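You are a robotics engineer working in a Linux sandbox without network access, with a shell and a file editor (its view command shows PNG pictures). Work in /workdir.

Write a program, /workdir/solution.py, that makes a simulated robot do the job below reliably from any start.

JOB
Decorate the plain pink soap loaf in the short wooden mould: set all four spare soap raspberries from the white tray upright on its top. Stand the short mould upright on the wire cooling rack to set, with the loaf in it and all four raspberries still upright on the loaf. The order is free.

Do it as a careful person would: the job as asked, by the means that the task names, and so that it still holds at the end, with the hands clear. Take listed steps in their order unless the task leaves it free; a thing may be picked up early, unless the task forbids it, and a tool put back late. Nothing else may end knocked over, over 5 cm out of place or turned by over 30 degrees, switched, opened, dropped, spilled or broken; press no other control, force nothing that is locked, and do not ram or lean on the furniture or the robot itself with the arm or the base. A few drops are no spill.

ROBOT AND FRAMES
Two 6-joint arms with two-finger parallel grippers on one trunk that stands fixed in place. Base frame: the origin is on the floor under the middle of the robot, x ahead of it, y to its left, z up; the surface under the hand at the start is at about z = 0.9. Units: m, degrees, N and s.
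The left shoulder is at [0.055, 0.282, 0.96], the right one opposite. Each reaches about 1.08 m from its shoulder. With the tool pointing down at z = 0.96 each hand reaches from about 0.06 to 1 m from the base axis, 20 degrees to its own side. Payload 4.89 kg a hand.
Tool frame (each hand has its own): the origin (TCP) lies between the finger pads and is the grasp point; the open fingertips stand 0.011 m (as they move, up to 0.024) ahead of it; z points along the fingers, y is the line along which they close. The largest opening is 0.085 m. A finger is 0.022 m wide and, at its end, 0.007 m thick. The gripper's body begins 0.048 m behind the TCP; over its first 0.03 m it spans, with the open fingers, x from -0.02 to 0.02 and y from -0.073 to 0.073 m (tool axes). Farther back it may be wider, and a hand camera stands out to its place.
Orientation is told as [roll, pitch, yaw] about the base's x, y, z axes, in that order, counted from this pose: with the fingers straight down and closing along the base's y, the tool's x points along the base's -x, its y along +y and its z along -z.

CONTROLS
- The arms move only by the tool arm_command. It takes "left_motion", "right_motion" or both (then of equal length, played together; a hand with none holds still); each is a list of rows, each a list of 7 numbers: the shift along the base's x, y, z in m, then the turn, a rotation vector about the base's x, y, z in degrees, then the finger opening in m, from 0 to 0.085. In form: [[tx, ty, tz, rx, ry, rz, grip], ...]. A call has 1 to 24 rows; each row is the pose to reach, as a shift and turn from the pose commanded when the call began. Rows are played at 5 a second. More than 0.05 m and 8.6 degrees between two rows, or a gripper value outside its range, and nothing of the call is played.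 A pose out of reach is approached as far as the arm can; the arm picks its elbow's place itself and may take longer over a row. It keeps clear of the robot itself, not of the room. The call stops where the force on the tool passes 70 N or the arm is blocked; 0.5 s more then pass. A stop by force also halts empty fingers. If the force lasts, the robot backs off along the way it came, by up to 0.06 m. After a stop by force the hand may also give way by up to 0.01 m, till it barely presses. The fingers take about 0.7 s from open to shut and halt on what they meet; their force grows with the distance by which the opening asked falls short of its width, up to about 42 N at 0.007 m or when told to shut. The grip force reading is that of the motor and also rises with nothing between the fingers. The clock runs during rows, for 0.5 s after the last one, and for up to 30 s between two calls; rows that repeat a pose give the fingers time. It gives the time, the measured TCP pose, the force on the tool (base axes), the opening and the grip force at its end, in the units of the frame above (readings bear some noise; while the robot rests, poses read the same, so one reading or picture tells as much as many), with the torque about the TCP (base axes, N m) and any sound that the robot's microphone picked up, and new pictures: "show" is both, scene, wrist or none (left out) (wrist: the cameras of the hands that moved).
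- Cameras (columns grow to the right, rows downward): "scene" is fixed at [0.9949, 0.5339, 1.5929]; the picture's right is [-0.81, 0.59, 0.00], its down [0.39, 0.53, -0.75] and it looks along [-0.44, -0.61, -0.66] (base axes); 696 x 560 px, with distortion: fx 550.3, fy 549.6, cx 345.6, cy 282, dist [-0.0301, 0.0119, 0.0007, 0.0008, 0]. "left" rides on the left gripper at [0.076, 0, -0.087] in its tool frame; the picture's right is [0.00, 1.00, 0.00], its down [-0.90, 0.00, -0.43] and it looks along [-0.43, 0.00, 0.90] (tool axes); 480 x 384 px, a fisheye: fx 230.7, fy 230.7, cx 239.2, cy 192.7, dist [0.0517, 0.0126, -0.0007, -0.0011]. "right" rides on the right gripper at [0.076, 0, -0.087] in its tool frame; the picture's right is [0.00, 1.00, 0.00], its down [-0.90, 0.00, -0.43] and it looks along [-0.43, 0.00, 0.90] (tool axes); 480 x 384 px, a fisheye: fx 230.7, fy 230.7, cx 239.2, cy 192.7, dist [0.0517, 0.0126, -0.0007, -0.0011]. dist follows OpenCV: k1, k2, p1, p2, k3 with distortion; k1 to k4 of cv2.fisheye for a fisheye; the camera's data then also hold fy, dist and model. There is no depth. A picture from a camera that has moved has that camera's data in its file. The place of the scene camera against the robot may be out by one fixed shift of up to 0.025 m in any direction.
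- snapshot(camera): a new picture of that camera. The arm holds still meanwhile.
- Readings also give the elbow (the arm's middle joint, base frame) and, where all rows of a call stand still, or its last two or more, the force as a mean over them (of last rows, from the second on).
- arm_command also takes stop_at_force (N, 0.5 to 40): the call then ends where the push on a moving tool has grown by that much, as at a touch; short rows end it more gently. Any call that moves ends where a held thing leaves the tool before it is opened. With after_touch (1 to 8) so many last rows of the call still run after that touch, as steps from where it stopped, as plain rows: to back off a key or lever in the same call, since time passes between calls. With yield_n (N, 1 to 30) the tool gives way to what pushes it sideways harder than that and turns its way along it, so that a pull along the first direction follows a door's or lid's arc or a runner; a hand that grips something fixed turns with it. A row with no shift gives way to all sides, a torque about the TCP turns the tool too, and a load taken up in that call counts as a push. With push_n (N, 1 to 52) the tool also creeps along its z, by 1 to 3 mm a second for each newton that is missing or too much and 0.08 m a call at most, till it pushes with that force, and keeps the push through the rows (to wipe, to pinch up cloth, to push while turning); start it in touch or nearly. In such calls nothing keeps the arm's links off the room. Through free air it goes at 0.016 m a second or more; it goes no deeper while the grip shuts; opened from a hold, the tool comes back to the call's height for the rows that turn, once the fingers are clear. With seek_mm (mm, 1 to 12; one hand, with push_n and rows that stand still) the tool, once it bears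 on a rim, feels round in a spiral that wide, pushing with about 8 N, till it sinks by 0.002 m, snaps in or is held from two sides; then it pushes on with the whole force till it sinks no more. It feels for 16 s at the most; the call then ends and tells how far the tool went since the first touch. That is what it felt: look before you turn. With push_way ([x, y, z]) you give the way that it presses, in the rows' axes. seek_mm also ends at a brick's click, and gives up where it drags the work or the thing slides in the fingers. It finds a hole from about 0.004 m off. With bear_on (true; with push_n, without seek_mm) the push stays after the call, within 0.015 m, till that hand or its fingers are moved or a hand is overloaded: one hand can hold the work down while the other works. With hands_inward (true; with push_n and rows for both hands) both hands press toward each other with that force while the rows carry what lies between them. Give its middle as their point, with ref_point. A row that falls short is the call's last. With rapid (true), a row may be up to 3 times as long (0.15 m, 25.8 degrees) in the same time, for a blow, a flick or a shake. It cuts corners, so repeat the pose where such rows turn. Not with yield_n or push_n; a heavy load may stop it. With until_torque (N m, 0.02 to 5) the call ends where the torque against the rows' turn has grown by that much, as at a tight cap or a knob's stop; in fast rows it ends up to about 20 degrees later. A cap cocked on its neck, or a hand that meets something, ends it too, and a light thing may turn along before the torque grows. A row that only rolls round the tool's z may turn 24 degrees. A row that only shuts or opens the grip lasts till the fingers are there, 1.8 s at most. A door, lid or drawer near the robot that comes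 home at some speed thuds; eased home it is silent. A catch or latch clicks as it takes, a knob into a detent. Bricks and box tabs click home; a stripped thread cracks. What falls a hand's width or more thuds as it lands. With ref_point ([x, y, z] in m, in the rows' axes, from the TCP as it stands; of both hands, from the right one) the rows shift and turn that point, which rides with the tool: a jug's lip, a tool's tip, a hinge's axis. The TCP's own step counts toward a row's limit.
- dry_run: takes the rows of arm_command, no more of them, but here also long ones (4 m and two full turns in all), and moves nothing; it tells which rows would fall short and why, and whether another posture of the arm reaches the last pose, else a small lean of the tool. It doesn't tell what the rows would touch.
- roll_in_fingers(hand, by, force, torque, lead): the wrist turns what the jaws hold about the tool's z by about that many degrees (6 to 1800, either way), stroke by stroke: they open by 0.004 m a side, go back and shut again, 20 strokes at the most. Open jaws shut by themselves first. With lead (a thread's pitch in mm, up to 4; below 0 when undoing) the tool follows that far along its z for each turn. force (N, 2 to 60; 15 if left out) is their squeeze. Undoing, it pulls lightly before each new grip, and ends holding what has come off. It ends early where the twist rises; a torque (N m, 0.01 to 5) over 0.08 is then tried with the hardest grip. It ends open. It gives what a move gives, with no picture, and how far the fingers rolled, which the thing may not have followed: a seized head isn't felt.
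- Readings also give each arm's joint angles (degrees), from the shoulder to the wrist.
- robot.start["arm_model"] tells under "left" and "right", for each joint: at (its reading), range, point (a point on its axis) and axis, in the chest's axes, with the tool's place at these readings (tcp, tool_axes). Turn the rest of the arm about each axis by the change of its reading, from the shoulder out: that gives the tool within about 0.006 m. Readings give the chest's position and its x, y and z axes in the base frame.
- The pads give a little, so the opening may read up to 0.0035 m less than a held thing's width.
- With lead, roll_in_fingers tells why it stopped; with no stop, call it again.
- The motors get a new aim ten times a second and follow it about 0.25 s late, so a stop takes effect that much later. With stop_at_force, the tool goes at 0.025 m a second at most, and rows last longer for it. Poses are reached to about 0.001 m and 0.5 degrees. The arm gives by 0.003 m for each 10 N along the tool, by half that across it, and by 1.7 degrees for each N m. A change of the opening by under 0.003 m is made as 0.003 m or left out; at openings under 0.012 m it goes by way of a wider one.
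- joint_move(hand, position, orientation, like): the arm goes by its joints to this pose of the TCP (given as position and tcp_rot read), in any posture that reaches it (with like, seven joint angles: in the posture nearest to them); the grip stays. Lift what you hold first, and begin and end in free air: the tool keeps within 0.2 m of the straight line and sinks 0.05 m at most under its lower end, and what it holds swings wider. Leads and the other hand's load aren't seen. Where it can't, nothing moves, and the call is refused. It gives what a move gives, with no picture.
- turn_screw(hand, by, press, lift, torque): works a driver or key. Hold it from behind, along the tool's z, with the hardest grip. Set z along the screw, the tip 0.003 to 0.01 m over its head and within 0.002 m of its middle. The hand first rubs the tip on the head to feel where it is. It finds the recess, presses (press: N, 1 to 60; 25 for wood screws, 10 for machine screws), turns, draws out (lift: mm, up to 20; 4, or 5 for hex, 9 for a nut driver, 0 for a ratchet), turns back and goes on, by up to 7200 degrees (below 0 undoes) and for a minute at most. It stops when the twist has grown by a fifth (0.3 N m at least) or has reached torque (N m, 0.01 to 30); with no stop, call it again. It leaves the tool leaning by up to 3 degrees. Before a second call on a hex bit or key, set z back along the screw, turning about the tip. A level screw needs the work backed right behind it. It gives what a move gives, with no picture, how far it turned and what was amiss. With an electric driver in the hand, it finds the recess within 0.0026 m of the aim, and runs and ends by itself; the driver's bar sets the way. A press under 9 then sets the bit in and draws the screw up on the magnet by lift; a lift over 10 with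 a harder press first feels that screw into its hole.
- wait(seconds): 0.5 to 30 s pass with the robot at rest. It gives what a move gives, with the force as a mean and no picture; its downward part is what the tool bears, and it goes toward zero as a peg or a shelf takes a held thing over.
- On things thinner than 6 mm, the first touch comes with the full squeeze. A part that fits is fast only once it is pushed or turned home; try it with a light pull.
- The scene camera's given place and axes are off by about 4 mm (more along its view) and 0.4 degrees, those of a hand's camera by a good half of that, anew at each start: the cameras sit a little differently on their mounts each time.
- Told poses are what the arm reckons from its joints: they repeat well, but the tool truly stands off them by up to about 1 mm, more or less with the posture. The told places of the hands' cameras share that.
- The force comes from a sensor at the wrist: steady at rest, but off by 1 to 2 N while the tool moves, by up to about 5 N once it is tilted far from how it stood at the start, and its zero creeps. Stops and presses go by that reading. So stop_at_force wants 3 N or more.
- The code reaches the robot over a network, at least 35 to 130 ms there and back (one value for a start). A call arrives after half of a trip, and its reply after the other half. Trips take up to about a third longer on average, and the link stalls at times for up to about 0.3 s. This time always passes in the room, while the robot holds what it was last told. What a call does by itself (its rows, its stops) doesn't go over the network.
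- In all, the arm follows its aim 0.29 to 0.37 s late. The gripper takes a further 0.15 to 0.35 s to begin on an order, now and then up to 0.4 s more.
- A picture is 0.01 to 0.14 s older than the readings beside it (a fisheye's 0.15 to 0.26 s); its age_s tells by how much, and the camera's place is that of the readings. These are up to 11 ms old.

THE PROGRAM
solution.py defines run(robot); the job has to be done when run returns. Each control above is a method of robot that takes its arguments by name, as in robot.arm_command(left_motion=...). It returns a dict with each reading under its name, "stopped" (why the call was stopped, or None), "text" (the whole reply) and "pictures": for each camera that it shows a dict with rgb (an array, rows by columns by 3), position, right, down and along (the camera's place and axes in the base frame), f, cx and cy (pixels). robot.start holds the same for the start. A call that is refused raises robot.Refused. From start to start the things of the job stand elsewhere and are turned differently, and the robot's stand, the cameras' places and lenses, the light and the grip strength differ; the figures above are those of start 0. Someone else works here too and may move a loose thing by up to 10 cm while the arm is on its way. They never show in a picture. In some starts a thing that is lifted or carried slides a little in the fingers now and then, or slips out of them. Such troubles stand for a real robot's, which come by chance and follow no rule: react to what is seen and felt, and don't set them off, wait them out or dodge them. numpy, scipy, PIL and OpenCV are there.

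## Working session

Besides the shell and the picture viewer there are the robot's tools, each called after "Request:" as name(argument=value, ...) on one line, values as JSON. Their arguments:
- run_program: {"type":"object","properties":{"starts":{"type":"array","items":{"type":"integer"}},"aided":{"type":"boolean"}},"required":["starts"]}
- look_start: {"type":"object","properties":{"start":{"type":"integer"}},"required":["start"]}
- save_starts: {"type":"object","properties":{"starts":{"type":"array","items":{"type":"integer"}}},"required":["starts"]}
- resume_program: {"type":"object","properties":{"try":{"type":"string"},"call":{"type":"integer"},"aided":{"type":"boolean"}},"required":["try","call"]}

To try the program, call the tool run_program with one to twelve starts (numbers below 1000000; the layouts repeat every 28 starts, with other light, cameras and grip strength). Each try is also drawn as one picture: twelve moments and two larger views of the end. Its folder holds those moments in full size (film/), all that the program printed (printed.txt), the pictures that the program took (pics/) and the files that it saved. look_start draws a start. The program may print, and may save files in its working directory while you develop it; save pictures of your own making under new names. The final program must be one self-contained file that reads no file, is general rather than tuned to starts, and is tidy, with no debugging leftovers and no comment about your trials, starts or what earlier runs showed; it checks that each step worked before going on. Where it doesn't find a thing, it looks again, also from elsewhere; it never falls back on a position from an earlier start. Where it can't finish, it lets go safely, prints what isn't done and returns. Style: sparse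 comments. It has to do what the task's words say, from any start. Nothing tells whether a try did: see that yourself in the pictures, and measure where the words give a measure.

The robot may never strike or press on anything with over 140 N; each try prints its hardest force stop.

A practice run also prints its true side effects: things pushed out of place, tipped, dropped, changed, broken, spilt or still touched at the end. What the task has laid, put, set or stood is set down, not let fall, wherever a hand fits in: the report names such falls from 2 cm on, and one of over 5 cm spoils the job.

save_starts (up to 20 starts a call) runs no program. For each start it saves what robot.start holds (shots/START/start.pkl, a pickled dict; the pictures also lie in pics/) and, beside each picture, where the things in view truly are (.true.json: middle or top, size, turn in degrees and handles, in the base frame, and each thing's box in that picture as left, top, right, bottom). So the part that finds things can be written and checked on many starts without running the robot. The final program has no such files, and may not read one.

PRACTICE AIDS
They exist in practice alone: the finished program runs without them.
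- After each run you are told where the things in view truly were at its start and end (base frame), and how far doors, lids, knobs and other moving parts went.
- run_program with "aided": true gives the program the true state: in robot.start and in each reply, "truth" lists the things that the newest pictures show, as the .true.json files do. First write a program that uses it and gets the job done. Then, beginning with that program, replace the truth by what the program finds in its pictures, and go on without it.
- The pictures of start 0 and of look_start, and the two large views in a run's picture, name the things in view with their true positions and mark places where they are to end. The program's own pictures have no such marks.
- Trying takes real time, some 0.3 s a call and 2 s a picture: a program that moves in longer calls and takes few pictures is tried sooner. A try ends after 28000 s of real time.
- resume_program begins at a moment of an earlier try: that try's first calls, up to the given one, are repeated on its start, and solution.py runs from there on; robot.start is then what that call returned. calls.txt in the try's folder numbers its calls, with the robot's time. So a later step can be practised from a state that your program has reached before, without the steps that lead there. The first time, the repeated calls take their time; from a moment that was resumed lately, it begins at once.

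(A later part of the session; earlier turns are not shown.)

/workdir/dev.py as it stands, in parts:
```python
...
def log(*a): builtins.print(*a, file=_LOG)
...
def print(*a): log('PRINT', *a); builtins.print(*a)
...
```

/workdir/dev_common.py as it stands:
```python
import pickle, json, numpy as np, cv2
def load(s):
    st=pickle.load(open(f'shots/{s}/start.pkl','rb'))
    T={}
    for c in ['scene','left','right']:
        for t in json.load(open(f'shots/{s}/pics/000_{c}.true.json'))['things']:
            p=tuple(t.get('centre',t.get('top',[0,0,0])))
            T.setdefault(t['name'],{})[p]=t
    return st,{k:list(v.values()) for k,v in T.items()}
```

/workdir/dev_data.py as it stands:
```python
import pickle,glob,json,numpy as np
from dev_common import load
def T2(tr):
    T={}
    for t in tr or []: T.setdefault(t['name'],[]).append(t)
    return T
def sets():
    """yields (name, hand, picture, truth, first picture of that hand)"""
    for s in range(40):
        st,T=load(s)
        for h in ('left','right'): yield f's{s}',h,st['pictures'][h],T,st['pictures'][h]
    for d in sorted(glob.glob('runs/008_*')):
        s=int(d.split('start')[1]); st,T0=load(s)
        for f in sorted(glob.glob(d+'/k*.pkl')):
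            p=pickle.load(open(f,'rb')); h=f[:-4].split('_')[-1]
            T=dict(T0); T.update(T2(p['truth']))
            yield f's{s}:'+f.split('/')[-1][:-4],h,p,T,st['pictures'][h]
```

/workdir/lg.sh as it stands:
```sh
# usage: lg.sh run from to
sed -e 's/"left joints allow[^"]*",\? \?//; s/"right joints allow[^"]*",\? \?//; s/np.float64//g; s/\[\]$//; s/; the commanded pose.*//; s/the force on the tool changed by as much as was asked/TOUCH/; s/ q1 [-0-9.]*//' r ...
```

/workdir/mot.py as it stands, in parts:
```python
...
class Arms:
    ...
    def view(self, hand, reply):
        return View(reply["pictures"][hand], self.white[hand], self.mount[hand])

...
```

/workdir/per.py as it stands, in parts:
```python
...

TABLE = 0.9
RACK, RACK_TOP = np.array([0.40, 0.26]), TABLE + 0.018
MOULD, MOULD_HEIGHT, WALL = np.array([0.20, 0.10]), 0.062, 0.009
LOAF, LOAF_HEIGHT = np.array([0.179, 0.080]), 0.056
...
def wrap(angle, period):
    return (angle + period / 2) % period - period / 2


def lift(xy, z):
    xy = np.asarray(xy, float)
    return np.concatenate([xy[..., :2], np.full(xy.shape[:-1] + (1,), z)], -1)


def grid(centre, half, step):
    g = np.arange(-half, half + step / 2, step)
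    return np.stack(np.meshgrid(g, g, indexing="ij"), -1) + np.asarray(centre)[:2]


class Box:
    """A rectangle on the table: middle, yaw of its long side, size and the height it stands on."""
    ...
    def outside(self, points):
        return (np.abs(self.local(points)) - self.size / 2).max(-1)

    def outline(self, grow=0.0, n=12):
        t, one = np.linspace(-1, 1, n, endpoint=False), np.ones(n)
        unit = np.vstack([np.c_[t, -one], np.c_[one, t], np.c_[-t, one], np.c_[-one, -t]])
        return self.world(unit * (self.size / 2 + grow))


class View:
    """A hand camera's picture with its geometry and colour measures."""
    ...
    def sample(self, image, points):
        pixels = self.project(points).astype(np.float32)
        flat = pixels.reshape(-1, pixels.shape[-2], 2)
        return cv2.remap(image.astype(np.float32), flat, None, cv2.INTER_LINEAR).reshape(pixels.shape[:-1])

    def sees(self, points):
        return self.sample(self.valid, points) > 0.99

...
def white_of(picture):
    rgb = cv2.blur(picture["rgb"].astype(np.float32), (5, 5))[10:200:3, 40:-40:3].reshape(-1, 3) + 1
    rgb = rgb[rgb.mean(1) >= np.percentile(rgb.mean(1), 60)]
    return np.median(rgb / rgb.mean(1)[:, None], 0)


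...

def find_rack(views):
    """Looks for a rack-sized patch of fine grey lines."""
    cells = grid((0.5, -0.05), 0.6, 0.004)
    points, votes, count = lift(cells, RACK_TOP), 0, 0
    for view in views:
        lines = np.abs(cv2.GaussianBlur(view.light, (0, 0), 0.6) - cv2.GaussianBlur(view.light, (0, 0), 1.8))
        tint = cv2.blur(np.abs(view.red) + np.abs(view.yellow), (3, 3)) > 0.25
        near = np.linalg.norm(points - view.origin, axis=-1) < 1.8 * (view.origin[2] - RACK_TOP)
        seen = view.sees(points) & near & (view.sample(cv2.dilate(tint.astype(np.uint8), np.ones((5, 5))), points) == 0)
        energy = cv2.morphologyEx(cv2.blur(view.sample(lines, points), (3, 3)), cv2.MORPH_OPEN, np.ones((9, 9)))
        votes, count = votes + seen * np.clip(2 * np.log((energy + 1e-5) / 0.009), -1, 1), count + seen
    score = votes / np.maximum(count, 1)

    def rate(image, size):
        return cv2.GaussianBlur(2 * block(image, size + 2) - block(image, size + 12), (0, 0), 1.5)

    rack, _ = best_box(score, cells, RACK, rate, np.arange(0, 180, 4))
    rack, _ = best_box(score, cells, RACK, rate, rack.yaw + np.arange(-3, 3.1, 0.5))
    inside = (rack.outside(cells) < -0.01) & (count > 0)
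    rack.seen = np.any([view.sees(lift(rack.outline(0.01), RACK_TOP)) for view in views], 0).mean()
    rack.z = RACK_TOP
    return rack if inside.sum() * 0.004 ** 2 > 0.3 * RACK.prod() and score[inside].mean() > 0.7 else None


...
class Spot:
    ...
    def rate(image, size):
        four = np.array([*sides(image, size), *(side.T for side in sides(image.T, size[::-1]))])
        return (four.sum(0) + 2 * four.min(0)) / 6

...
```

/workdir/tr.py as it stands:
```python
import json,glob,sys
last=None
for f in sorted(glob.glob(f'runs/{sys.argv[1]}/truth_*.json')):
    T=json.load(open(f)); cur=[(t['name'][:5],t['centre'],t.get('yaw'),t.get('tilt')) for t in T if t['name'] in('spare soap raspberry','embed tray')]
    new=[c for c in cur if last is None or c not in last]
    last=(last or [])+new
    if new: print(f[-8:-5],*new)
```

```bash
cd /workdir && python tr.py 011_start2; grep -n "PRINT" runs/011_start2/log.txt; grep -B2 "PRINT Trouble" runs/011_start2/log.txt | cut -c1-150; grep "fit 3" runs/011_start2/log.txt; grep -n "turn_up" runs/011_start2/log.txt | cut -c1-150
```

```text
002 ('spare', [0.58, 0.218, 0.91], -90.0, 0) ('spare', [0.636, 0.181, 0.91], -180.0, 0) ('spare', [0.692, 0.174, 0.91], -4.0, 0) ('spare', [0.614, 0.226, 0.91], 84.0, 0) ('embed', [0.63, 0.188, 0.905], -90.0, 0)
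060 ('spare', [0.579, 0.221, 0.91], -90.0, 0) ('spare', [0.468, 0.075, 0.926], -88.0, 105) ('spare', [0.691, 0.177, 0.91], -5.0, 0) ('spare', [0.613, 0.229, 0.91], 84.0, 0) ('embed', [0.629, 0.191, 0.905], -90.0, 0)
084 ('spare', [0.344, -0.055, 1.012], -4.0, 1)
091 ('spare', [0.345, -0.054, 0.983], -4.0, 0)
115 ('spare', [0.459, -0.053, 1.013], -135.0, 0)
122 ('spare', [0.459, -0.053, 0.983], -135.0, 0)
150 ('spare', [0.5, 0.09, 0.926], 95.0, 0) ('embed', [0.63, 0.191, 0.905], -90.0, 0)
178 ('spare', [0.383, -0.054, 1.013], 67.0, 0)
185 ('spare', [0.382, -0.053, 0.983], 67.0, 0)
222 ('spare', [0.462, 0.224, 0.908], -68.0, 0)
252 ('spare', [0.446, 0.167, 0.908], -91.0, 0)
281 ('spare', [0.422, -0.053, 1.014], 157.0, 9)
288 ('spare', [0.421, -0.053, 0.983], 157.0, 0)
103:PRINT Trouble: a move stopped: stopped in row 5 (left hand): the held thing left the tool; the commanded pose is now the measured one
231:PRINT Trouble: a move stopped: stopped in row 13 (left hand): the held thing left the tool; the commanded pose is now the measured one
387:PRINT Trouble: a move stopped: stopped in row 7 (left hand): the held thing left the tool; the commanded pose is now the measured one
470:PRINT Done: the mould stands on the rack with four raspberries upright on the loaf.
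55 t=107.2 move<carry<place l [0.4954, 0.0675, 0.9701] [0.1, -0.2, 16.1] F [0.3, 0.7, 0.2] w 0.0172 q1 25.2 ["left joints allow a turn about the tool'
56 t=108.8 move<carry<place l [0.4953, 0.0677, 1.0278] [0.2, 0.1, 15.5] F [-0.4, 0.6, -0.3] w 0.0132 q1 25.2 ["left joints allow a turn about the tool
PRINT Trouble: a move stopped: stopped in row 5 (left hand): the held thing left the tool; the commanded pose is now the measured one
--
142 t=285.4 move<carry<place l [0.6135, 0.2288, 0.9708] [0.1, 0.4, -90.1] F [-0.3, 0.6, -0.1] w 0.0184 q1 6.0 ["left joints allow a turn about the too
143 t=288.6 move<carry<place l [0.4816, 0.0656, 0.9703] [0.0, -0.1, -38.0] F [-0.2, 1.0, 0.6] w 0.0136 q1 26.0 ["left joints allow a turn about the to
PRINT Trouble: a move stopped: stopped in row 13 (left hand): the held thing left the tool; the commanded pose is now the measured one
--
246 t=474.6 move<carry<place l [0.4639, 0.2223, 0.9695] [0.0, 0.2, 29.9] F [-1.1, 1.0, -0.1] w 0.0184 q1 8.7 ["left joints allow a turn about the tool
247 t=476.6 move<carry<place l [0.4476, 0.1138, 0.9694] [0.0, 0.1, 18.2] F [-0.9, 1.5, -0.1] w 0.014 q1 22.5 ["left joints allow a turn about the tool
PRINT Trouble: a move stopped: stopped in row 7 (left hand): the held thing left the tool; the commanded pose is now the measured one
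    fit 3 [0.6372 0.1802 0.9105] 0 0 [1.24 3.77 2.97 3.58]
    fit 3 [0.6936 0.1734 0.9105] 0 0 [1.3  3.43 2.95 3.6 ]
    fit 3 [0.5811 0.2174 0.9105] 0 0 [1.21 4.03 2.75 3.37]
    fit 3 [0.6152 0.2256 0.9105] 0 0 [1.1  4.16 2.66 3.05]
    fit 3 [0.6923 0.1768 0.9105] 0 0 [1.8  3.71 2.96 3.21]
    fit 3 [0.5802 0.221  0.9105] 0 0 [1.67 3.49 3.   3.65]
    fit 3 [0.6141 0.2291 0.9105] 0 0 [1.82 4.03 2.69 3.47]
    fit 3 [0.6138 0.2291 0.9105] 0 0 [1.33 4.54 2.92 3.37]
    fit 3 [0.5799 0.2211 0.9105] 0 0 [1.21 4.1  2.89 3.31]
    fit 3 [0.6141 0.2291 0.9105] 0 0 [1.99 3.75 2.79 3.39]
    fit 3 [0.5018 0.0894 0.9265] 0 0 [1.96 3.95 3.8  4.17]
    fit 3 [0.4688 0.0747 0.9265] 105 151 [5.01 1.67 4.76 5.2 ]
    fit 3 [0.4688 0.0748 0.9265] 105 151 [5.17 2.1  5.19 5.18]
    fit 3 [0.4632 0.2232 0.9085] 0 0 [1.03 4.3  2.68 3.39]
    fit 3 [0.4472 0.1666 0.9085] 0 0 [0.92 3.85 2.48 3.12]
    fit 3 [ 0.4228 -0.0536  0.9825] 0 0 [1.82 4.52 3.02 3.66]
    fit 3 [ 0.3837 -0.0533  0.9825] 0 0 [1.91 4.42 3.06 4.14]
    fit 3 [ 0.4603 -0.0533  0.9825] 0 0 [1.73 3.47 3.29 4.08]
324:202 snap left look<free_place<turn_up
331:208 t=403.0 move<pick<turn_up l [0.4647, 0.0771, 0.944] [-0.1, -24.7, -28.6] F [-1.0, 1.1, 1.0] w 0.0272 q1 24.8 ["left joints allow a turn about 
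332:209 t=405.0 fingers<pick<turn_up l [0.4646, 0.0772, 0.9443] [0.0, -24.7, -28.6] F [-0.8, 1.4, 3.2] w 0.0172 q1 24.9 ["left joints allow a turn abo
333:210 t=406.8 move<pick<turn_up l [0.4647, 0.0771, 0.9734] [-0.1, -24.7, -28.6] F [-1.1, 0.9, 0.7] w 0.0172 q1 24.9 ["left joints allow a turn about
334:211 t=408.0 move<carry<turn_up l [0.4646, 0.0772, 0.9704] [-0.1, -24.7, -28.6] F [-1.0, 0.7, 0.5] w 0.0172 q1 24.9 ["left joints allow a turn abou
335:212 t=413.5 move<carry<turn_up l [0.4604, 0.2221, 0.9698] [-0.1, -1.5, 83.3] F [-0.7, 0.4, 0.4] w 0.0172 q1 9.8 ["left joints allow a turn about t
336:213 t=415.3 move<carry<turn_up l [0.4599, 0.2304, 0.9698] [0.1, -0.1, 89.8] F [-0.8, 0.3, 0.5] w 0.0172 q1 7.8 ["left joints allow a turn about th
337:214 t=416.5 move<carry<turn_up l [0.4601, 0.2314, 0.9689] [-0.4, 0.1, 90.3] F [-0.8, 0.1, 1.0] w 0.0172 q1 7.6 ["left joints allow a turn about th
338:215 t=420.4 move<turn_up<step l [0.4608, 0.2309, 0.9489] [0.0, 50.3, 90.0] F [-1.0, 2.3, 1.0] w 0.0172 q1 -19.2 ["left joints allow a turn about t
```

```bash
cd /workdir && sh lg.sh 011_start27 640 652 170; sh lg.sh 011_start27 675 730 170
```

```text
386 t=703.8 move<travel<free_place l [0.5039, 0.2733, 1.1601] [0.2, -0.1, 44.8] F [-0.6, 0.7, -0.4] w 0.0272 
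388 t=708.2 move<travel<hover l [0.5424, 0.0785, 1.0404] [-0.3, -24.8, -19.1] F [-0.3, 1.4, 0.6] w 0.0272 
389 t=710.2 move<travel<hover l [0.5435, 0.0781, 0.9662] [0.3, -25.1, -19.3] F [-0.6, 1.3, 0.7] w 0.0269 
    find_berries [([0.5524, 0.0777, 0.9055], (9.1))]
391 t=713.5 touch<come_down<pick l [0.5429, 0.0786, 0.9326] [-0.2, -25.2, -19.6] F [0.5, 2.0, 3.3] w 0.0272 
392 t=715.4 touch<come_down<pick l [0.5429, 0.0781, 0.9315] [-0.1, -24.8, -19.7] F [-0.3, 1.8, 1.2] w 0.0272 ["stopped in row 6 (left hand): TOUCH
393 t=718.6 touch<come_down<pick l [0.5426, 0.0781, 0.9282] [0.0, -24.9, -19.7] F [-0.5, 1.1, 1.2] w 0.0272 ["stopped in row 13 (left hand): TOUCH
394 t=719.8 move<pick<turn_up l [0.5426, 0.0782, 0.9294] [-0.1, -24.9, -19.6] F [-0.7, 0.7, 0.0] w 0.0272 
395 t=721.4 fingers<pick<turn_up l [0.5428, 0.078, 0.9301] [0.0, -25.4, -19.4] F [-0.8, 1.1, 2.5] w 0.0141 ['stopped in row 2 (left hand): the held thing left the tool
PRINT Trouble: the fingers missed the raspberry
406 t=743.4 move<travel<loose_spots l [0.5968, 0.1317, 1.1202] [-0.1, -0.2, 44.9] F [-0.6, 0.6, -0.6] w 0.0301 
    find_berries [([0.5586, 0.0698, 0.9055], (8.6))]
409 t=745.5 move<travel<find_stray l [0.6124, 0.123, 1.0401] [0.5, 0.1, 44.9] F [-0.6, 0.8, 0.9] w 0.0301 
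    find_berries [([0.5585, 0.0703, 0.9055], (8.8))]
412 t=751.0 move<travel<examine l [0.756, 0.1612, 1.0396] [-0.2, 0.4, -44.9] F [-1.1, 1.0, 0.5] w 0.0301 
    find_berries [([0.558, 0.0683, 0.9055], (8.4))]
415 t=756.5 move<travel<examine l [0.4683, 0.2686, 1.0402] [-0.2, -0.2, 45.0] F [0.1, 0.6, 0.3] w 0.0301 
    find_berries [([0.5605, 0.0672, 0.9055], (8.3))]
    fit 3 [0.5569 0.0704 0.9085] 105 166 [9.4  5.75 8.07 9.76]
418 t=758.9 move<travel<free_place l [0.5036, 0.2739, 1.1601] [0.1, -0.1, 45.0] F [-1.8, 0.2, -0.1] w 0.0301 
420 t=762.7 move<travel<hover l [0.5529, 0.0668, 1.0399] [0.0, -25.1, -2.1] F [-0.9, 1.2, 0.9] w 0.0272 
421 t=764.7 move<travel<hover l [0.552, 0.0668, 0.9668] [0.0, -25.1, -2.1] F [-0.7, 0.7, 0.8] w 0.0272 
    find_berries [([0.5628, 0.0698, 0.9055], (9.6))]
423 t=768.1 touch<come_down<pick l [0.5531, 0.0664, 0.931] [0.0, -25.1, -2.1] F [-0.9, 1.1, 1.1] w 0.0272 
424 t=771.1 touch<come_down<pick l [0.5527, 0.0663, 0.9281] [0.2, -24.6, -2.1] F [-1.1, 1.0, 1.7] w 0.0272 ["stopped in row 12 (left hand): TOUCH
425 t=772.3 move<pick<turn_up l [0.5521, 0.0668, 0.929] [0.0, -25.1, -2.1] F [-0.9, 0.9, 0.7] w 0.0272 
426 t=778.7 fingers<pick<turn_up l [0.5522, 0.0668, 0.929] [0.0, -25.1, -2.1] F [-1.0, 0.7, 0.8] w 0.0189 
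427 t=780.5 move<pick<turn_up l [0.552, 0.0667, 0.9586] [0.0, -25.0, -2.1] F [-0.7, 1.4, -0.2] w 0.0189 
428 t=781.7 move<carry<turn_up l [0.5522, 0.0667, 0.9703] [0.0, -25.0, -2.1] F [-0.3, 0.5, -0.4] w 0.0189 
429 t=787.3 move<carry<turn_up l [0.4653, 0.1889, 0.9698] [0.1, -0.3, 90.3] F [-0.2, 0.1, -0.5] w 0.0189 
430 t=788.5 move<carry<turn_up l [0.4653, 0.1889, 0.9691] [-0.1, 0.1, 89.9] F [-0.3, 0.1, -0.2] w 0.0189 
431 t=792.5 move<turn_up<step l [0.4649, 0.1889, 0.9489] [0.0, 49.9, 89.9] F [0.2, -0.5, -0.4] w 0.0173 
432 t=794.7 touch<come_down<put l [0.4645, 0.1881, 0.9293] [-0.1, 49.9, 89.9] F [1.2, 0.5, 0.5] w 0.0173 
433 t=797.0 touch<come_down<put l [0.4647, 0.188, 0.9277] [0.0, 49.9, 89.9] F [1.0, 0.2, 1.2] w 0.0173 ["stopped in row 7 (left hand): TOUCH
434 t=798.6 touch<come_down<put l [0.4647, 0.1883, 0.9276] [0.2, 50.4, 90.6] F [0.9, 0.2, 0.9] w 0.0173 ["stopped in row 5 (left hand): TOUCH
435 t=800.6 fingers<let_go<put l [0.4647, 0.1883, 0.9276] [0.2, 50.3, 90.6] F [0.4, 0.1, 0.4] w 0.0304 
436 t=802.4 move<let_go<put l [0.4642, 0.188, 0.9576] [0.2, 50.3, 90.6] F [0.8, 0.9, -0.7] w 0.0304 
437 t=804.2 move<travel<read_loaf l [0.464, 0.1883, 1.0395] [0.0, 50.2, 90.1] F [1.0, 0.3, -0.7] w 0.0304 
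437 t=804.2 move<travel<read_loaf r [0.7001, -0.4201, 1.3] [-0.1, 0.0, 0.1] F [0.0, -0.3, -0.3] w 0.0851 
438 t=807.6 move<travel<read_loaf l [0.4208, -0.0068, 1.0403] [0.0, 0.1, 89.7] F [-0.3, 0.8, -0.1] w 0.0304 
438 t=807.6 move<travel<read_loaf r [0.7001, -0.4202, 1.3001] [-0.1, 0.0, 0.1] F [-0.2, -0.3, -0.1] w 0.0851 
    find_mould [ 0.4205 -0.0826] yaw -0.3 z 0.9162 1.00
    find_berries [([0.3995, -0.0833, 0.9795], (9.8)), ([0.3612, -0.0819, 0.9795], (9.9)), ([0.4772, -0.0842, 0.9795], (9.7))]
    fit 1 [ 0.3993 -0.0833  0.9825] 0 0 [ 0.47  2.59 99.   99.  ]
    fit 1 [ 0.3609 -0.0819  0.9825] 0 0 [ 0.86  1.43 99.   99.  ]
    fit 1 [ 0.4776 -0.0842  0.9825] 0 0 [ 1.15  1.52 99.   99.  ]
440 t=811.3 move<travel<read_tray l [0.6172, 0.2169, 1.0398] [0.2, 0.1, 91.8] F [-0.6, 0.3, 0.6] w 0.0304 
    find_tray None
443 t=815.5 move<travel<loose_spots l [0.6738, 0.1738, 1.1201] [0.0, -0.3, 45.2] F [-0.7, 0.7, 0.3] w 0.0304 
    find_berries [([0.4654, 0.1765, 0.9055], (9.0))]
445 t=818.9 move<travel<read_tray l [0.4655, 0.2529, 1.0396] [-0.3, 0.3, 90.1] F [-0.2, 0.5, 0.1] w 0.0304 
```

```bash
cd /workdir && cat > t14.py <<'E'
import pickle,sys,numpy as np,cv2
from per import *
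import per
from dev_common import load
ims=[]
keep={}
ob=per.best_box
def bb(score,cells,*a):
    keep['s']=score; keep['c']=cells; return ob(score,cells,*a)
per.best_box=bb
for run,s,k in [('011_start0',0,'k040_right'),('011_start0',0,'k043_right'),('011_start0',0,'k064_right'),('011_start16',16,None)]:
    import glob
    f=f'runs/{run}/{k}.pkl' if k else sorted(glob.glob(f'runs/{run}/k*_right.pkl'))[-1]
    st,T=load(s); p=pickle.load(open(f,'rb')); v=View(p,white_of(st['pictures']['right'])); r=per.find_rack([v])
    m=cv2.cvtColor((127+120*keep['s']).astype(np.uint8),cv2.COLOR_GRAY2BGR); m=cv2.resize(m,None,fx=384/301,fy=384/301)
    if r:
        px=((r.outline(n=1)-keep['c'][0,0])/0.004*384/301)[:,::-1].astype(np.int32); cv2.polylines(m,[px],True,(0,255,0),1)
    ims.append(np.hstack([p['rgb'][:,:,::-1],m[:384,:384]]))
cv2.imwrite('pics/m.jpg',np.vstack([np.hstack(ims[:2]),np.hstack(ims[2:])]))
E
python t14.py
```

```text
(no output)
```

View /workdir/pics/m.jpg

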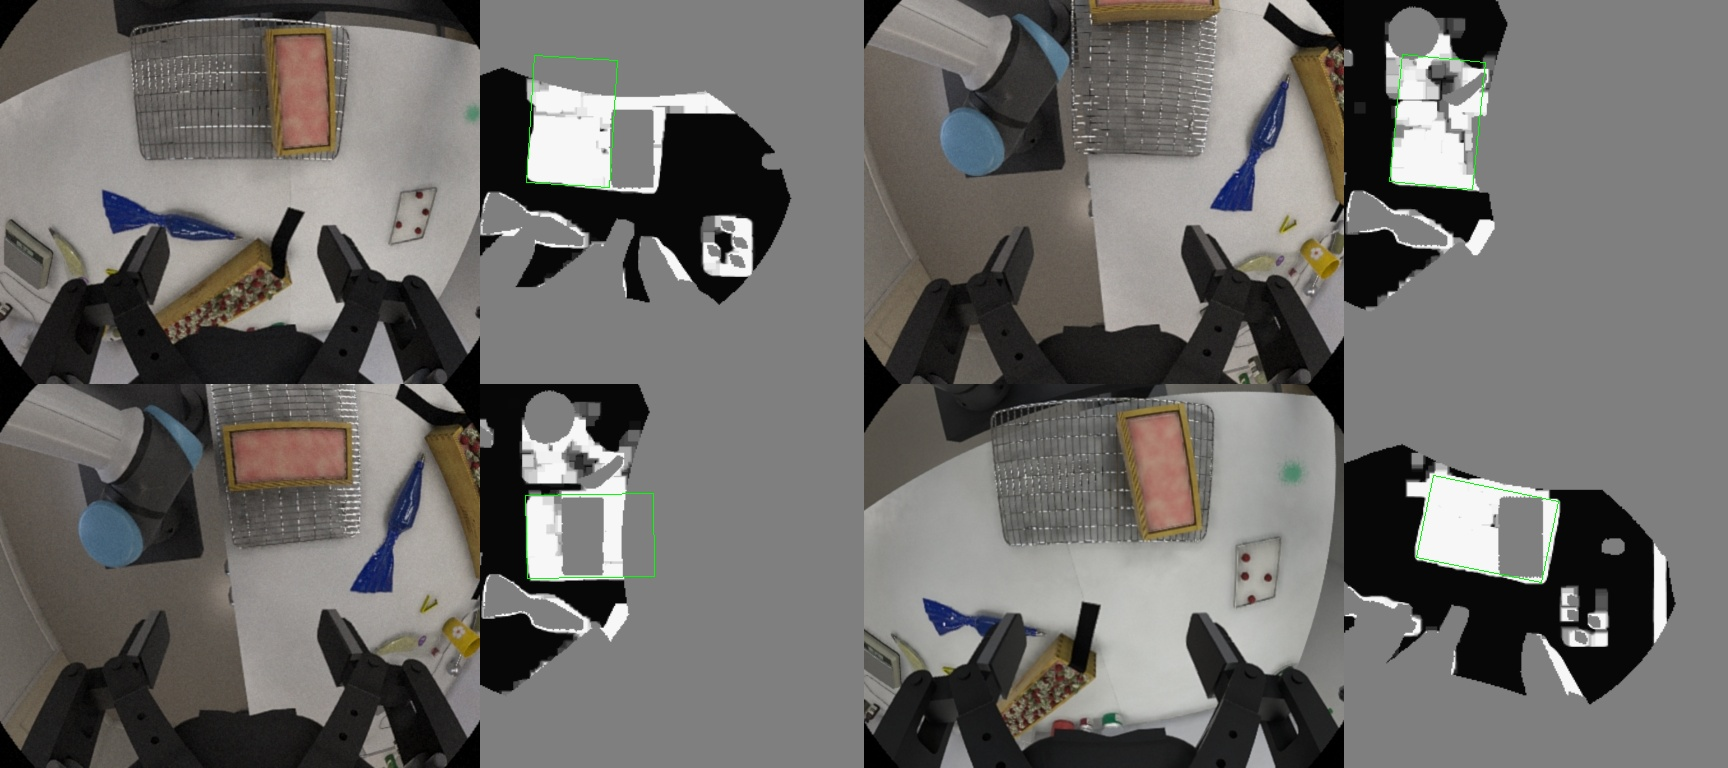

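```bash
cd /workdir && python - <<'E'
s=open('per.py').read()
s=s.replace("""        lines = np.abs(cv2.GaussianBlur(view.light, (0, 0), 0.6) - cv2.GaussianBlur(view.light, (0, 0), 1.8))
""","""        light = np.exp(view.light - np.percentile(view.light[view.valid], 80))
        lines = np.abs(cv2.GaussianBlur(light, (0, 0), 0.6) - cv2.GaussianBlur(light, (0, 0), 1.8))
""")
s=s.replace("np.log((energy + 1e-5) / 0.009)","np.log((energy + 1e-5) / THR)")
s=s.replace("TABLE = 0.9\n","TABLE = 0.9\nTHR=0.0065\n")
open('per.py','w').write(s)
E
cat >> dev_data.py <<'E'
def more(pat='runs/01*_*'):
    for d in sorted(glob.glob(pat)):
        s=int(d.split('start')[1])
        if s>=40: continue
        st,T0=load(s); T=dict(T0)
        for f in sorted(glob.glob(d+'/k*.pkl')):
            p=pickle.load(open(f,'rb')); h=f[:-4].split('_')[-1]; n=f.split('/')[-1][1:4]
            try: T=dict(T); T.update(T2(json.load(open(f'{d}/truth_{n}.json'))))
            except FileNotFoundError: continue
            yield f'{d[5:]}:{n}',h,p,T,st['pictures'][h]
E
cat > t15.py <<'E'
import numpy as np, itertools, per, sys
from per import *
from dev_data import sets, more
from multiprocessing import Pool
D=[d for d in itertools.chain(sets(),more()) if d[1]=='right']
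def one(a):
    i,thr=a; per.THR=thr
    name,h,p,T,first=D[i]; v=View(p,white_of(first)); r=per.find_rack([v])
    t=T['drying rack'][0]; sz=t['size']; box=Box(t['top'],t['yaw']+(90 if sz[1]>sz[0] else 0),RACK)
    vis=v.sees(lift(box.outline(),RACK_TOP)).mean()
    if r is None: return name,vis,None,None,None
    return name,vis,np.linalg.norm(r.xy-box.xy),wrap(r.yaw-box.yaw,180),r.seen
if __name__=='__main__':
  for thr in map(float,sys.argv[1:]):
    with Pool(4) as P: R=P.map(one,[(i,thr) for i in range(len(D))])
    e=[r[2] for r in R if r[2] is not None]
    print('thr',thr,len(e),len(R),'median',np.median(e).round(4))
    for r in R:
        if (r[2] is None and r[1]>0.5) or (r[2] is not None and (r[2]>0.008 or abs(r[3])>2)): print('  ',r[0],*[None if x is None else round(float(x),3) for x in r[1:]])
E
nproc; python t15.py 0.0045 0.006 0.008
```

```text
2
thr 0.0045 81 81 median 0.005
   s8 1.0 0.009 0.0 1.0
   s9 0.646 0.009 0.5 0.646
   s11 0.75 0.012 -1.5 0.771
   s15 0.5 0.011 0.0 0.521
   s16 0.625 0.009 -1.0 0.646
   s28 0.5 0.009 0.0 0.521
   s29 0.667 0.008 -1.5 0.646
   s4:k000_survey_right 0.708 0.008 1.0 0.708
   s4:k002_tray_right 0.854 0.009 4.5 0.854
   011_start0:043 0.625 0.017 0.0 0.625
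   011_start0:064 0.625 0.016 4.0 0.625
   011_start0:091 1.0 0.097 89.0 0.625
   011_start0:094 0.625 0.011 -1.0 0.625
   011_start0:124 0.625 0.013 -2.0 0.625
   011_start0:151 1.0 0.097 89.0 0.625
   011_start0:154 0.604 0.015 -1.0 0.625
   011_start0:184 0.625 0.013 -4.5 0.625
   011_start16:030 1.0 0.004 -2.5 1.0
thr 0.006 81 81 median 0.0038
   s9 0.646 0.009 0.5 0.646
   s11 0.75 0.01 -2.0 0.75
   s15 0.5 0.009 0.5 0.521
   s4:k002_tray_right 0.854 0.008 3.5 0.854
   011_start0:064 0.625 0.011 3.0 0.625
   011_start0:091 1.0 0.099 89.0 0.625
thr 0.008 73 81 median 0.0032
   s9 0.646 0.008 -0.5 0.646
   s4:k002_tray_right 0.854 0.009 0.0 0.833
   011_start0:040 1.0 None None None
   011_start0:043 0.625 None None None
   011_start0:064 0.625 None None None
   011_start0:094 0.625 None None None
   011_start0:124 0.625 None None None
   011_start0:154 0.604 None None None
   011_start0:184 0.625 None None None
```

```bash
cd /workdir && sed -i "s/\[('011_start0',0,'k040_right').*\]:/[('011_start0',0,'k040_right'),('011_start0',0,'k043_right'),('011_start0',0,'k091_right'),('011_start0',0,'k003_right')]:/" t14.py && python t14.py
```

```text
(no output)
```

View /workdir/pics/m.jpg

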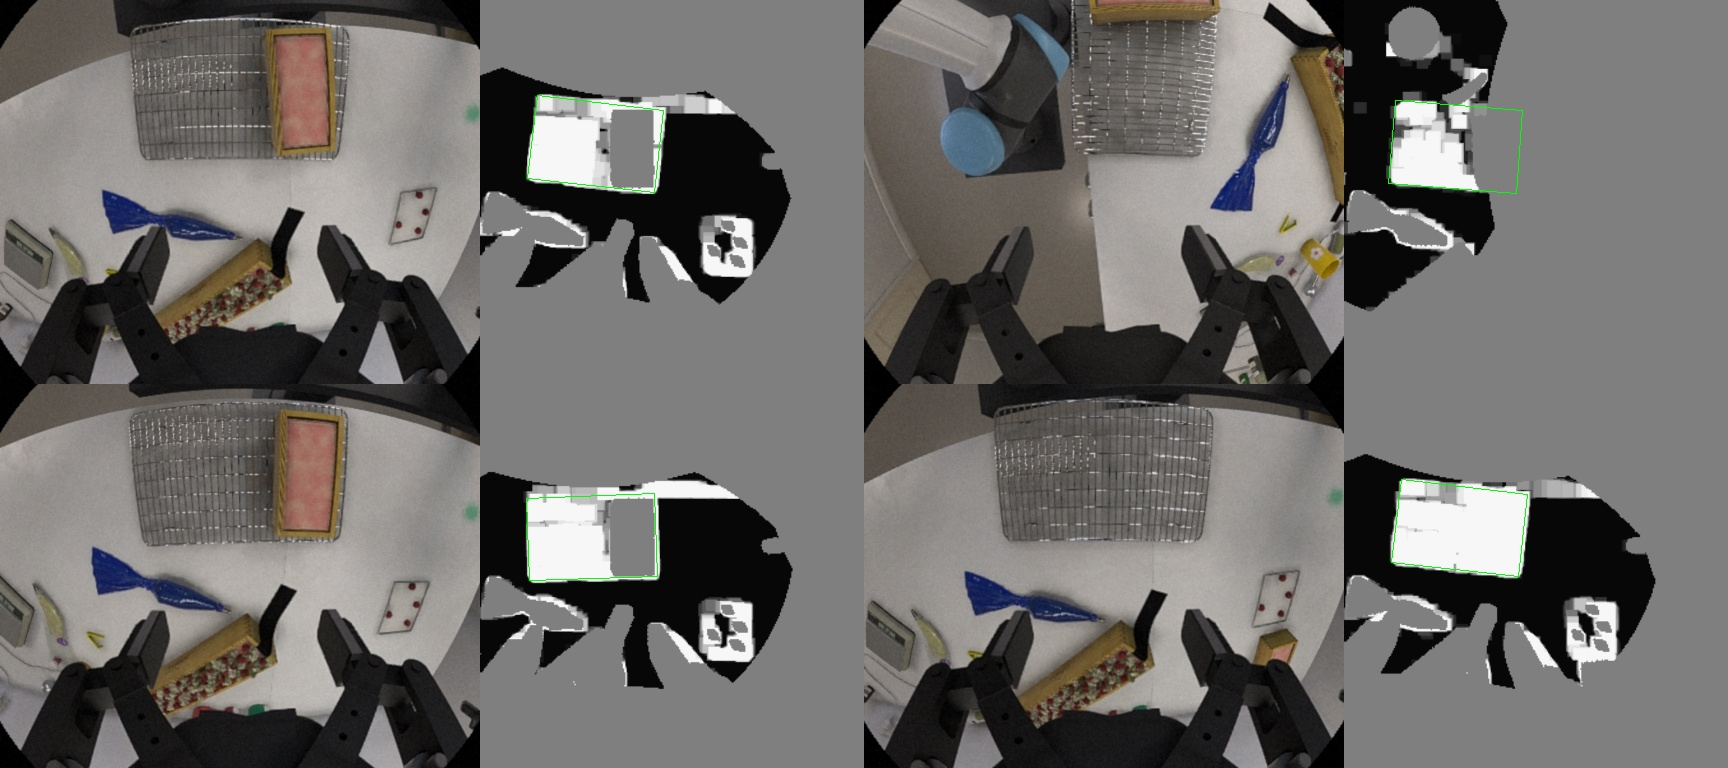

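```bash
cd /workdir && cat > t16.py <<'E'
import numpy as np, itertools, per, sys, cv2
from per import *
from dev_data import sets, more
D=[d for d in itertools.chain(sets(),more()) if d[1]=='right']
cells = grid((0.5, -0.05), 0.6, 0.004); points=lift(cells,RACK_TOP)
R=[]
for name,h,p,T,first in D:
    view=View(p,white_of(first))
    t=T['drying rack'][0]; sz=t['size']; box=Box(t['top'],t['yaw']+(90 if sz[1]>sz[0] else 0),RACK)
    light = np.exp(view.light - np.percentile(view.light[view.valid], 80))
    out=[]
    for kind in range(2):
        if kind==0: lines = np.abs(cv2.GaussianBlur(light, (0, 0), 0.6) - cv2.GaussianBlur(light, (0, 0), 1.8))
        else:
            k=np.ones((5,5)); lines=cv2.morphologyEx(light,cv2.MORPH_CLOSE,k)-cv2.morphologyEx(light,cv2.MORPH_OPEN,k)
        tint = cv2.blur(np.abs(view.red) + np.abs(view.yellow), (3, 3)) > 0.25
        near = np.linalg.norm(points - view.origin, axis=-1) < 1.8 * (view.origin[2] - RACK_TOP)
        seen = view.sees(points) & near & (view.sample(cv2.dilate(tint.astype(np.uint8), np.ones((5, 5))), points) == 0)
        energy = cv2.morphologyEx(cv2.blur(view.sample(lines, points), (3, 3)), cv2.MORPH_OPEN, np.ones((9, 9)))
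        o=box.outside(cells)
        ins=energy[seen&(o<-0.015)]; outs=energy[seen&(o>0.02)&(o<0.08)]
        out+= [*np.percentile(ins,[10,50]),*np.percentile(outs,[50,90])]
    R.append(out)
R=np.array(R); np.set_printoptions(precision=4,suppress=True,linewidth=200)
print('in10 in50 out50 out90 | same'); print(np.percentile(R,[0,10,50,90,100],axis=0))
E
python t16.py
```

```text
in10 in50 out50 out90 | same
[[0.0058 0.0117 0.0007 0.0013 0.0125 0.0301 0.0008 0.0017]
 [0.0086 0.0142 0.0009 0.0024 0.0202 0.0394 0.0015 0.0023]
 [0.012  0.0181 0.0015 0.004  0.0334 0.0552 0.0034 0.005 ]
 [0.0173 0.0233 0.0025 0.007  0.0509 0.0712 0.0079 0.0099]
 [0.0194 0.0284 0.003  0.0171 0.0569 0.0892 0.0095 0.0121]]
```

```bash
cd /workdir && python - <<'E'
s=open('per.py').read()
old=s[s.index("def find_rack(views):"):s.index("    def rate(image, size):\n        return cv2.GaussianBlur(2 * block")]
s=s.replace(old,'''def find_rack(views, last=None):
    """Looks for a rack-sized patch of fine grey lines; where it is hidden, its last known place counts."""
    cells = grid((0.5, -0.05), 0.6, 0.004)
    points, votes, count, window = lift(cells, RACK_TOP), 0, 0, np.ones((5, 5))
    for view in views:
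        light = np.exp(view.light - np.percentile(view.light[view.valid], 80))
        lines = cv2.morphologyEx(light, cv2.MORPH_CLOSE, window) - cv2.morphologyEx(light, cv2.MORPH_OPEN, window)
        tint = cv2.blur(np.abs(view.red) + np.abs(view.yellow), (3, 3)) > 0.25
        near = np.linalg.norm(points - view.origin, axis=-1) < 1.8 * (view.origin[2] - RACK_TOP)
        seen = view.sees(points) & near & (view.sample(cv2.dilate(tint.astype(np.uint8), window), points) == 0)
        energy = cv2.morphologyEx(cv2.blur(view.sample(lines, points), (3, 3)), cv2.MORPH_OPEN, np.ones((9, 9)))
        level = THR + np.percentile(lines[view.valid], 25)
        votes, count = votes + seen * np.clip(2 * np.log((energy + 1e-5) / level), -1, 1), count + seen
    score = np.where(count > 0, votes / np.maximum(count, 1), 0.5 * (last.outside(cells) < 0) if last else 0)

''')
open('per.py','w').write(s)
E
python t15.py 0.008 0.011 0.015
```

```text
thr 0.008 80 81 median 0.0027
   s9 0.646 0.009 0.0 0.646
   011_start0:043 0.625 None None None
thr 0.011 75 81 median 0.0028
   s9 0.646 0.009 0.0 0.646
   011_start0:040 1.0 None None None
   011_start0:043 0.625 None None None
   011_start0:094 0.625 None None None
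   011_start0:124 0.625 None None None
   011_start0:154 0.604 None None None
   011_start0:184 0.625 None None None
thr 0.015 75 81 median 0.003
   011_start0:040 1.0 None None None
   011_start0:043 0.625 None None None
   011_start0:094 0.625 None None None
   011_start0:124 0.625 None None None
   011_start0:154 0.604 None None None
   011_start0:184 0.625 None None None
```

```bash
cd /workdir && sed -i 's/score\[inside\].mean() > 0.7/score[inside].mean() > 0.6/' per.py && python t15.py 0.006 0.008 && sed "s/if d\[1\]=='right'/if d[1]=='left'/; s/sets(),more()/sets(),more('runs\/010_start0')/" t15.py > t15b.py && python t15b.py 0.007
```

```text
thr 0.006 81 81 median 0.0027
   s9 0.646 0.009 0.0 0.646
thr 0.008 81 81 median 0.0027
   s9 0.646 0.009 0.0 0.646
thr 0.007 37 114 median 0.0056
   s3 0.375 0.105 88.0 0.396
   s12 0.354 0.104 89.5 0.354
   s14 0.417 0.103 -90.0 0.396
   s27 0.562 0.013 0.0 0.562
   s32 0.417 0.01 0.5 0.417
   s39 0.479 0.009 -1.0 0.479
   s10:k007_side_left 0.625 None None None
   s15:k007_side_left 0.854 None None None
   s18:k007_side_left 0.812 None None None
   s4:k007_side_left 0.583 None None None
   s8:k007_side_left 0.562 None None None
   010_start0:051 0.604 None None None
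   010_start0:053 0.604 None None None
   010_start0:110 0.688 0.016 0.0 0.729
   010_start0:159 0.771 0.008 0.0 0.812
```

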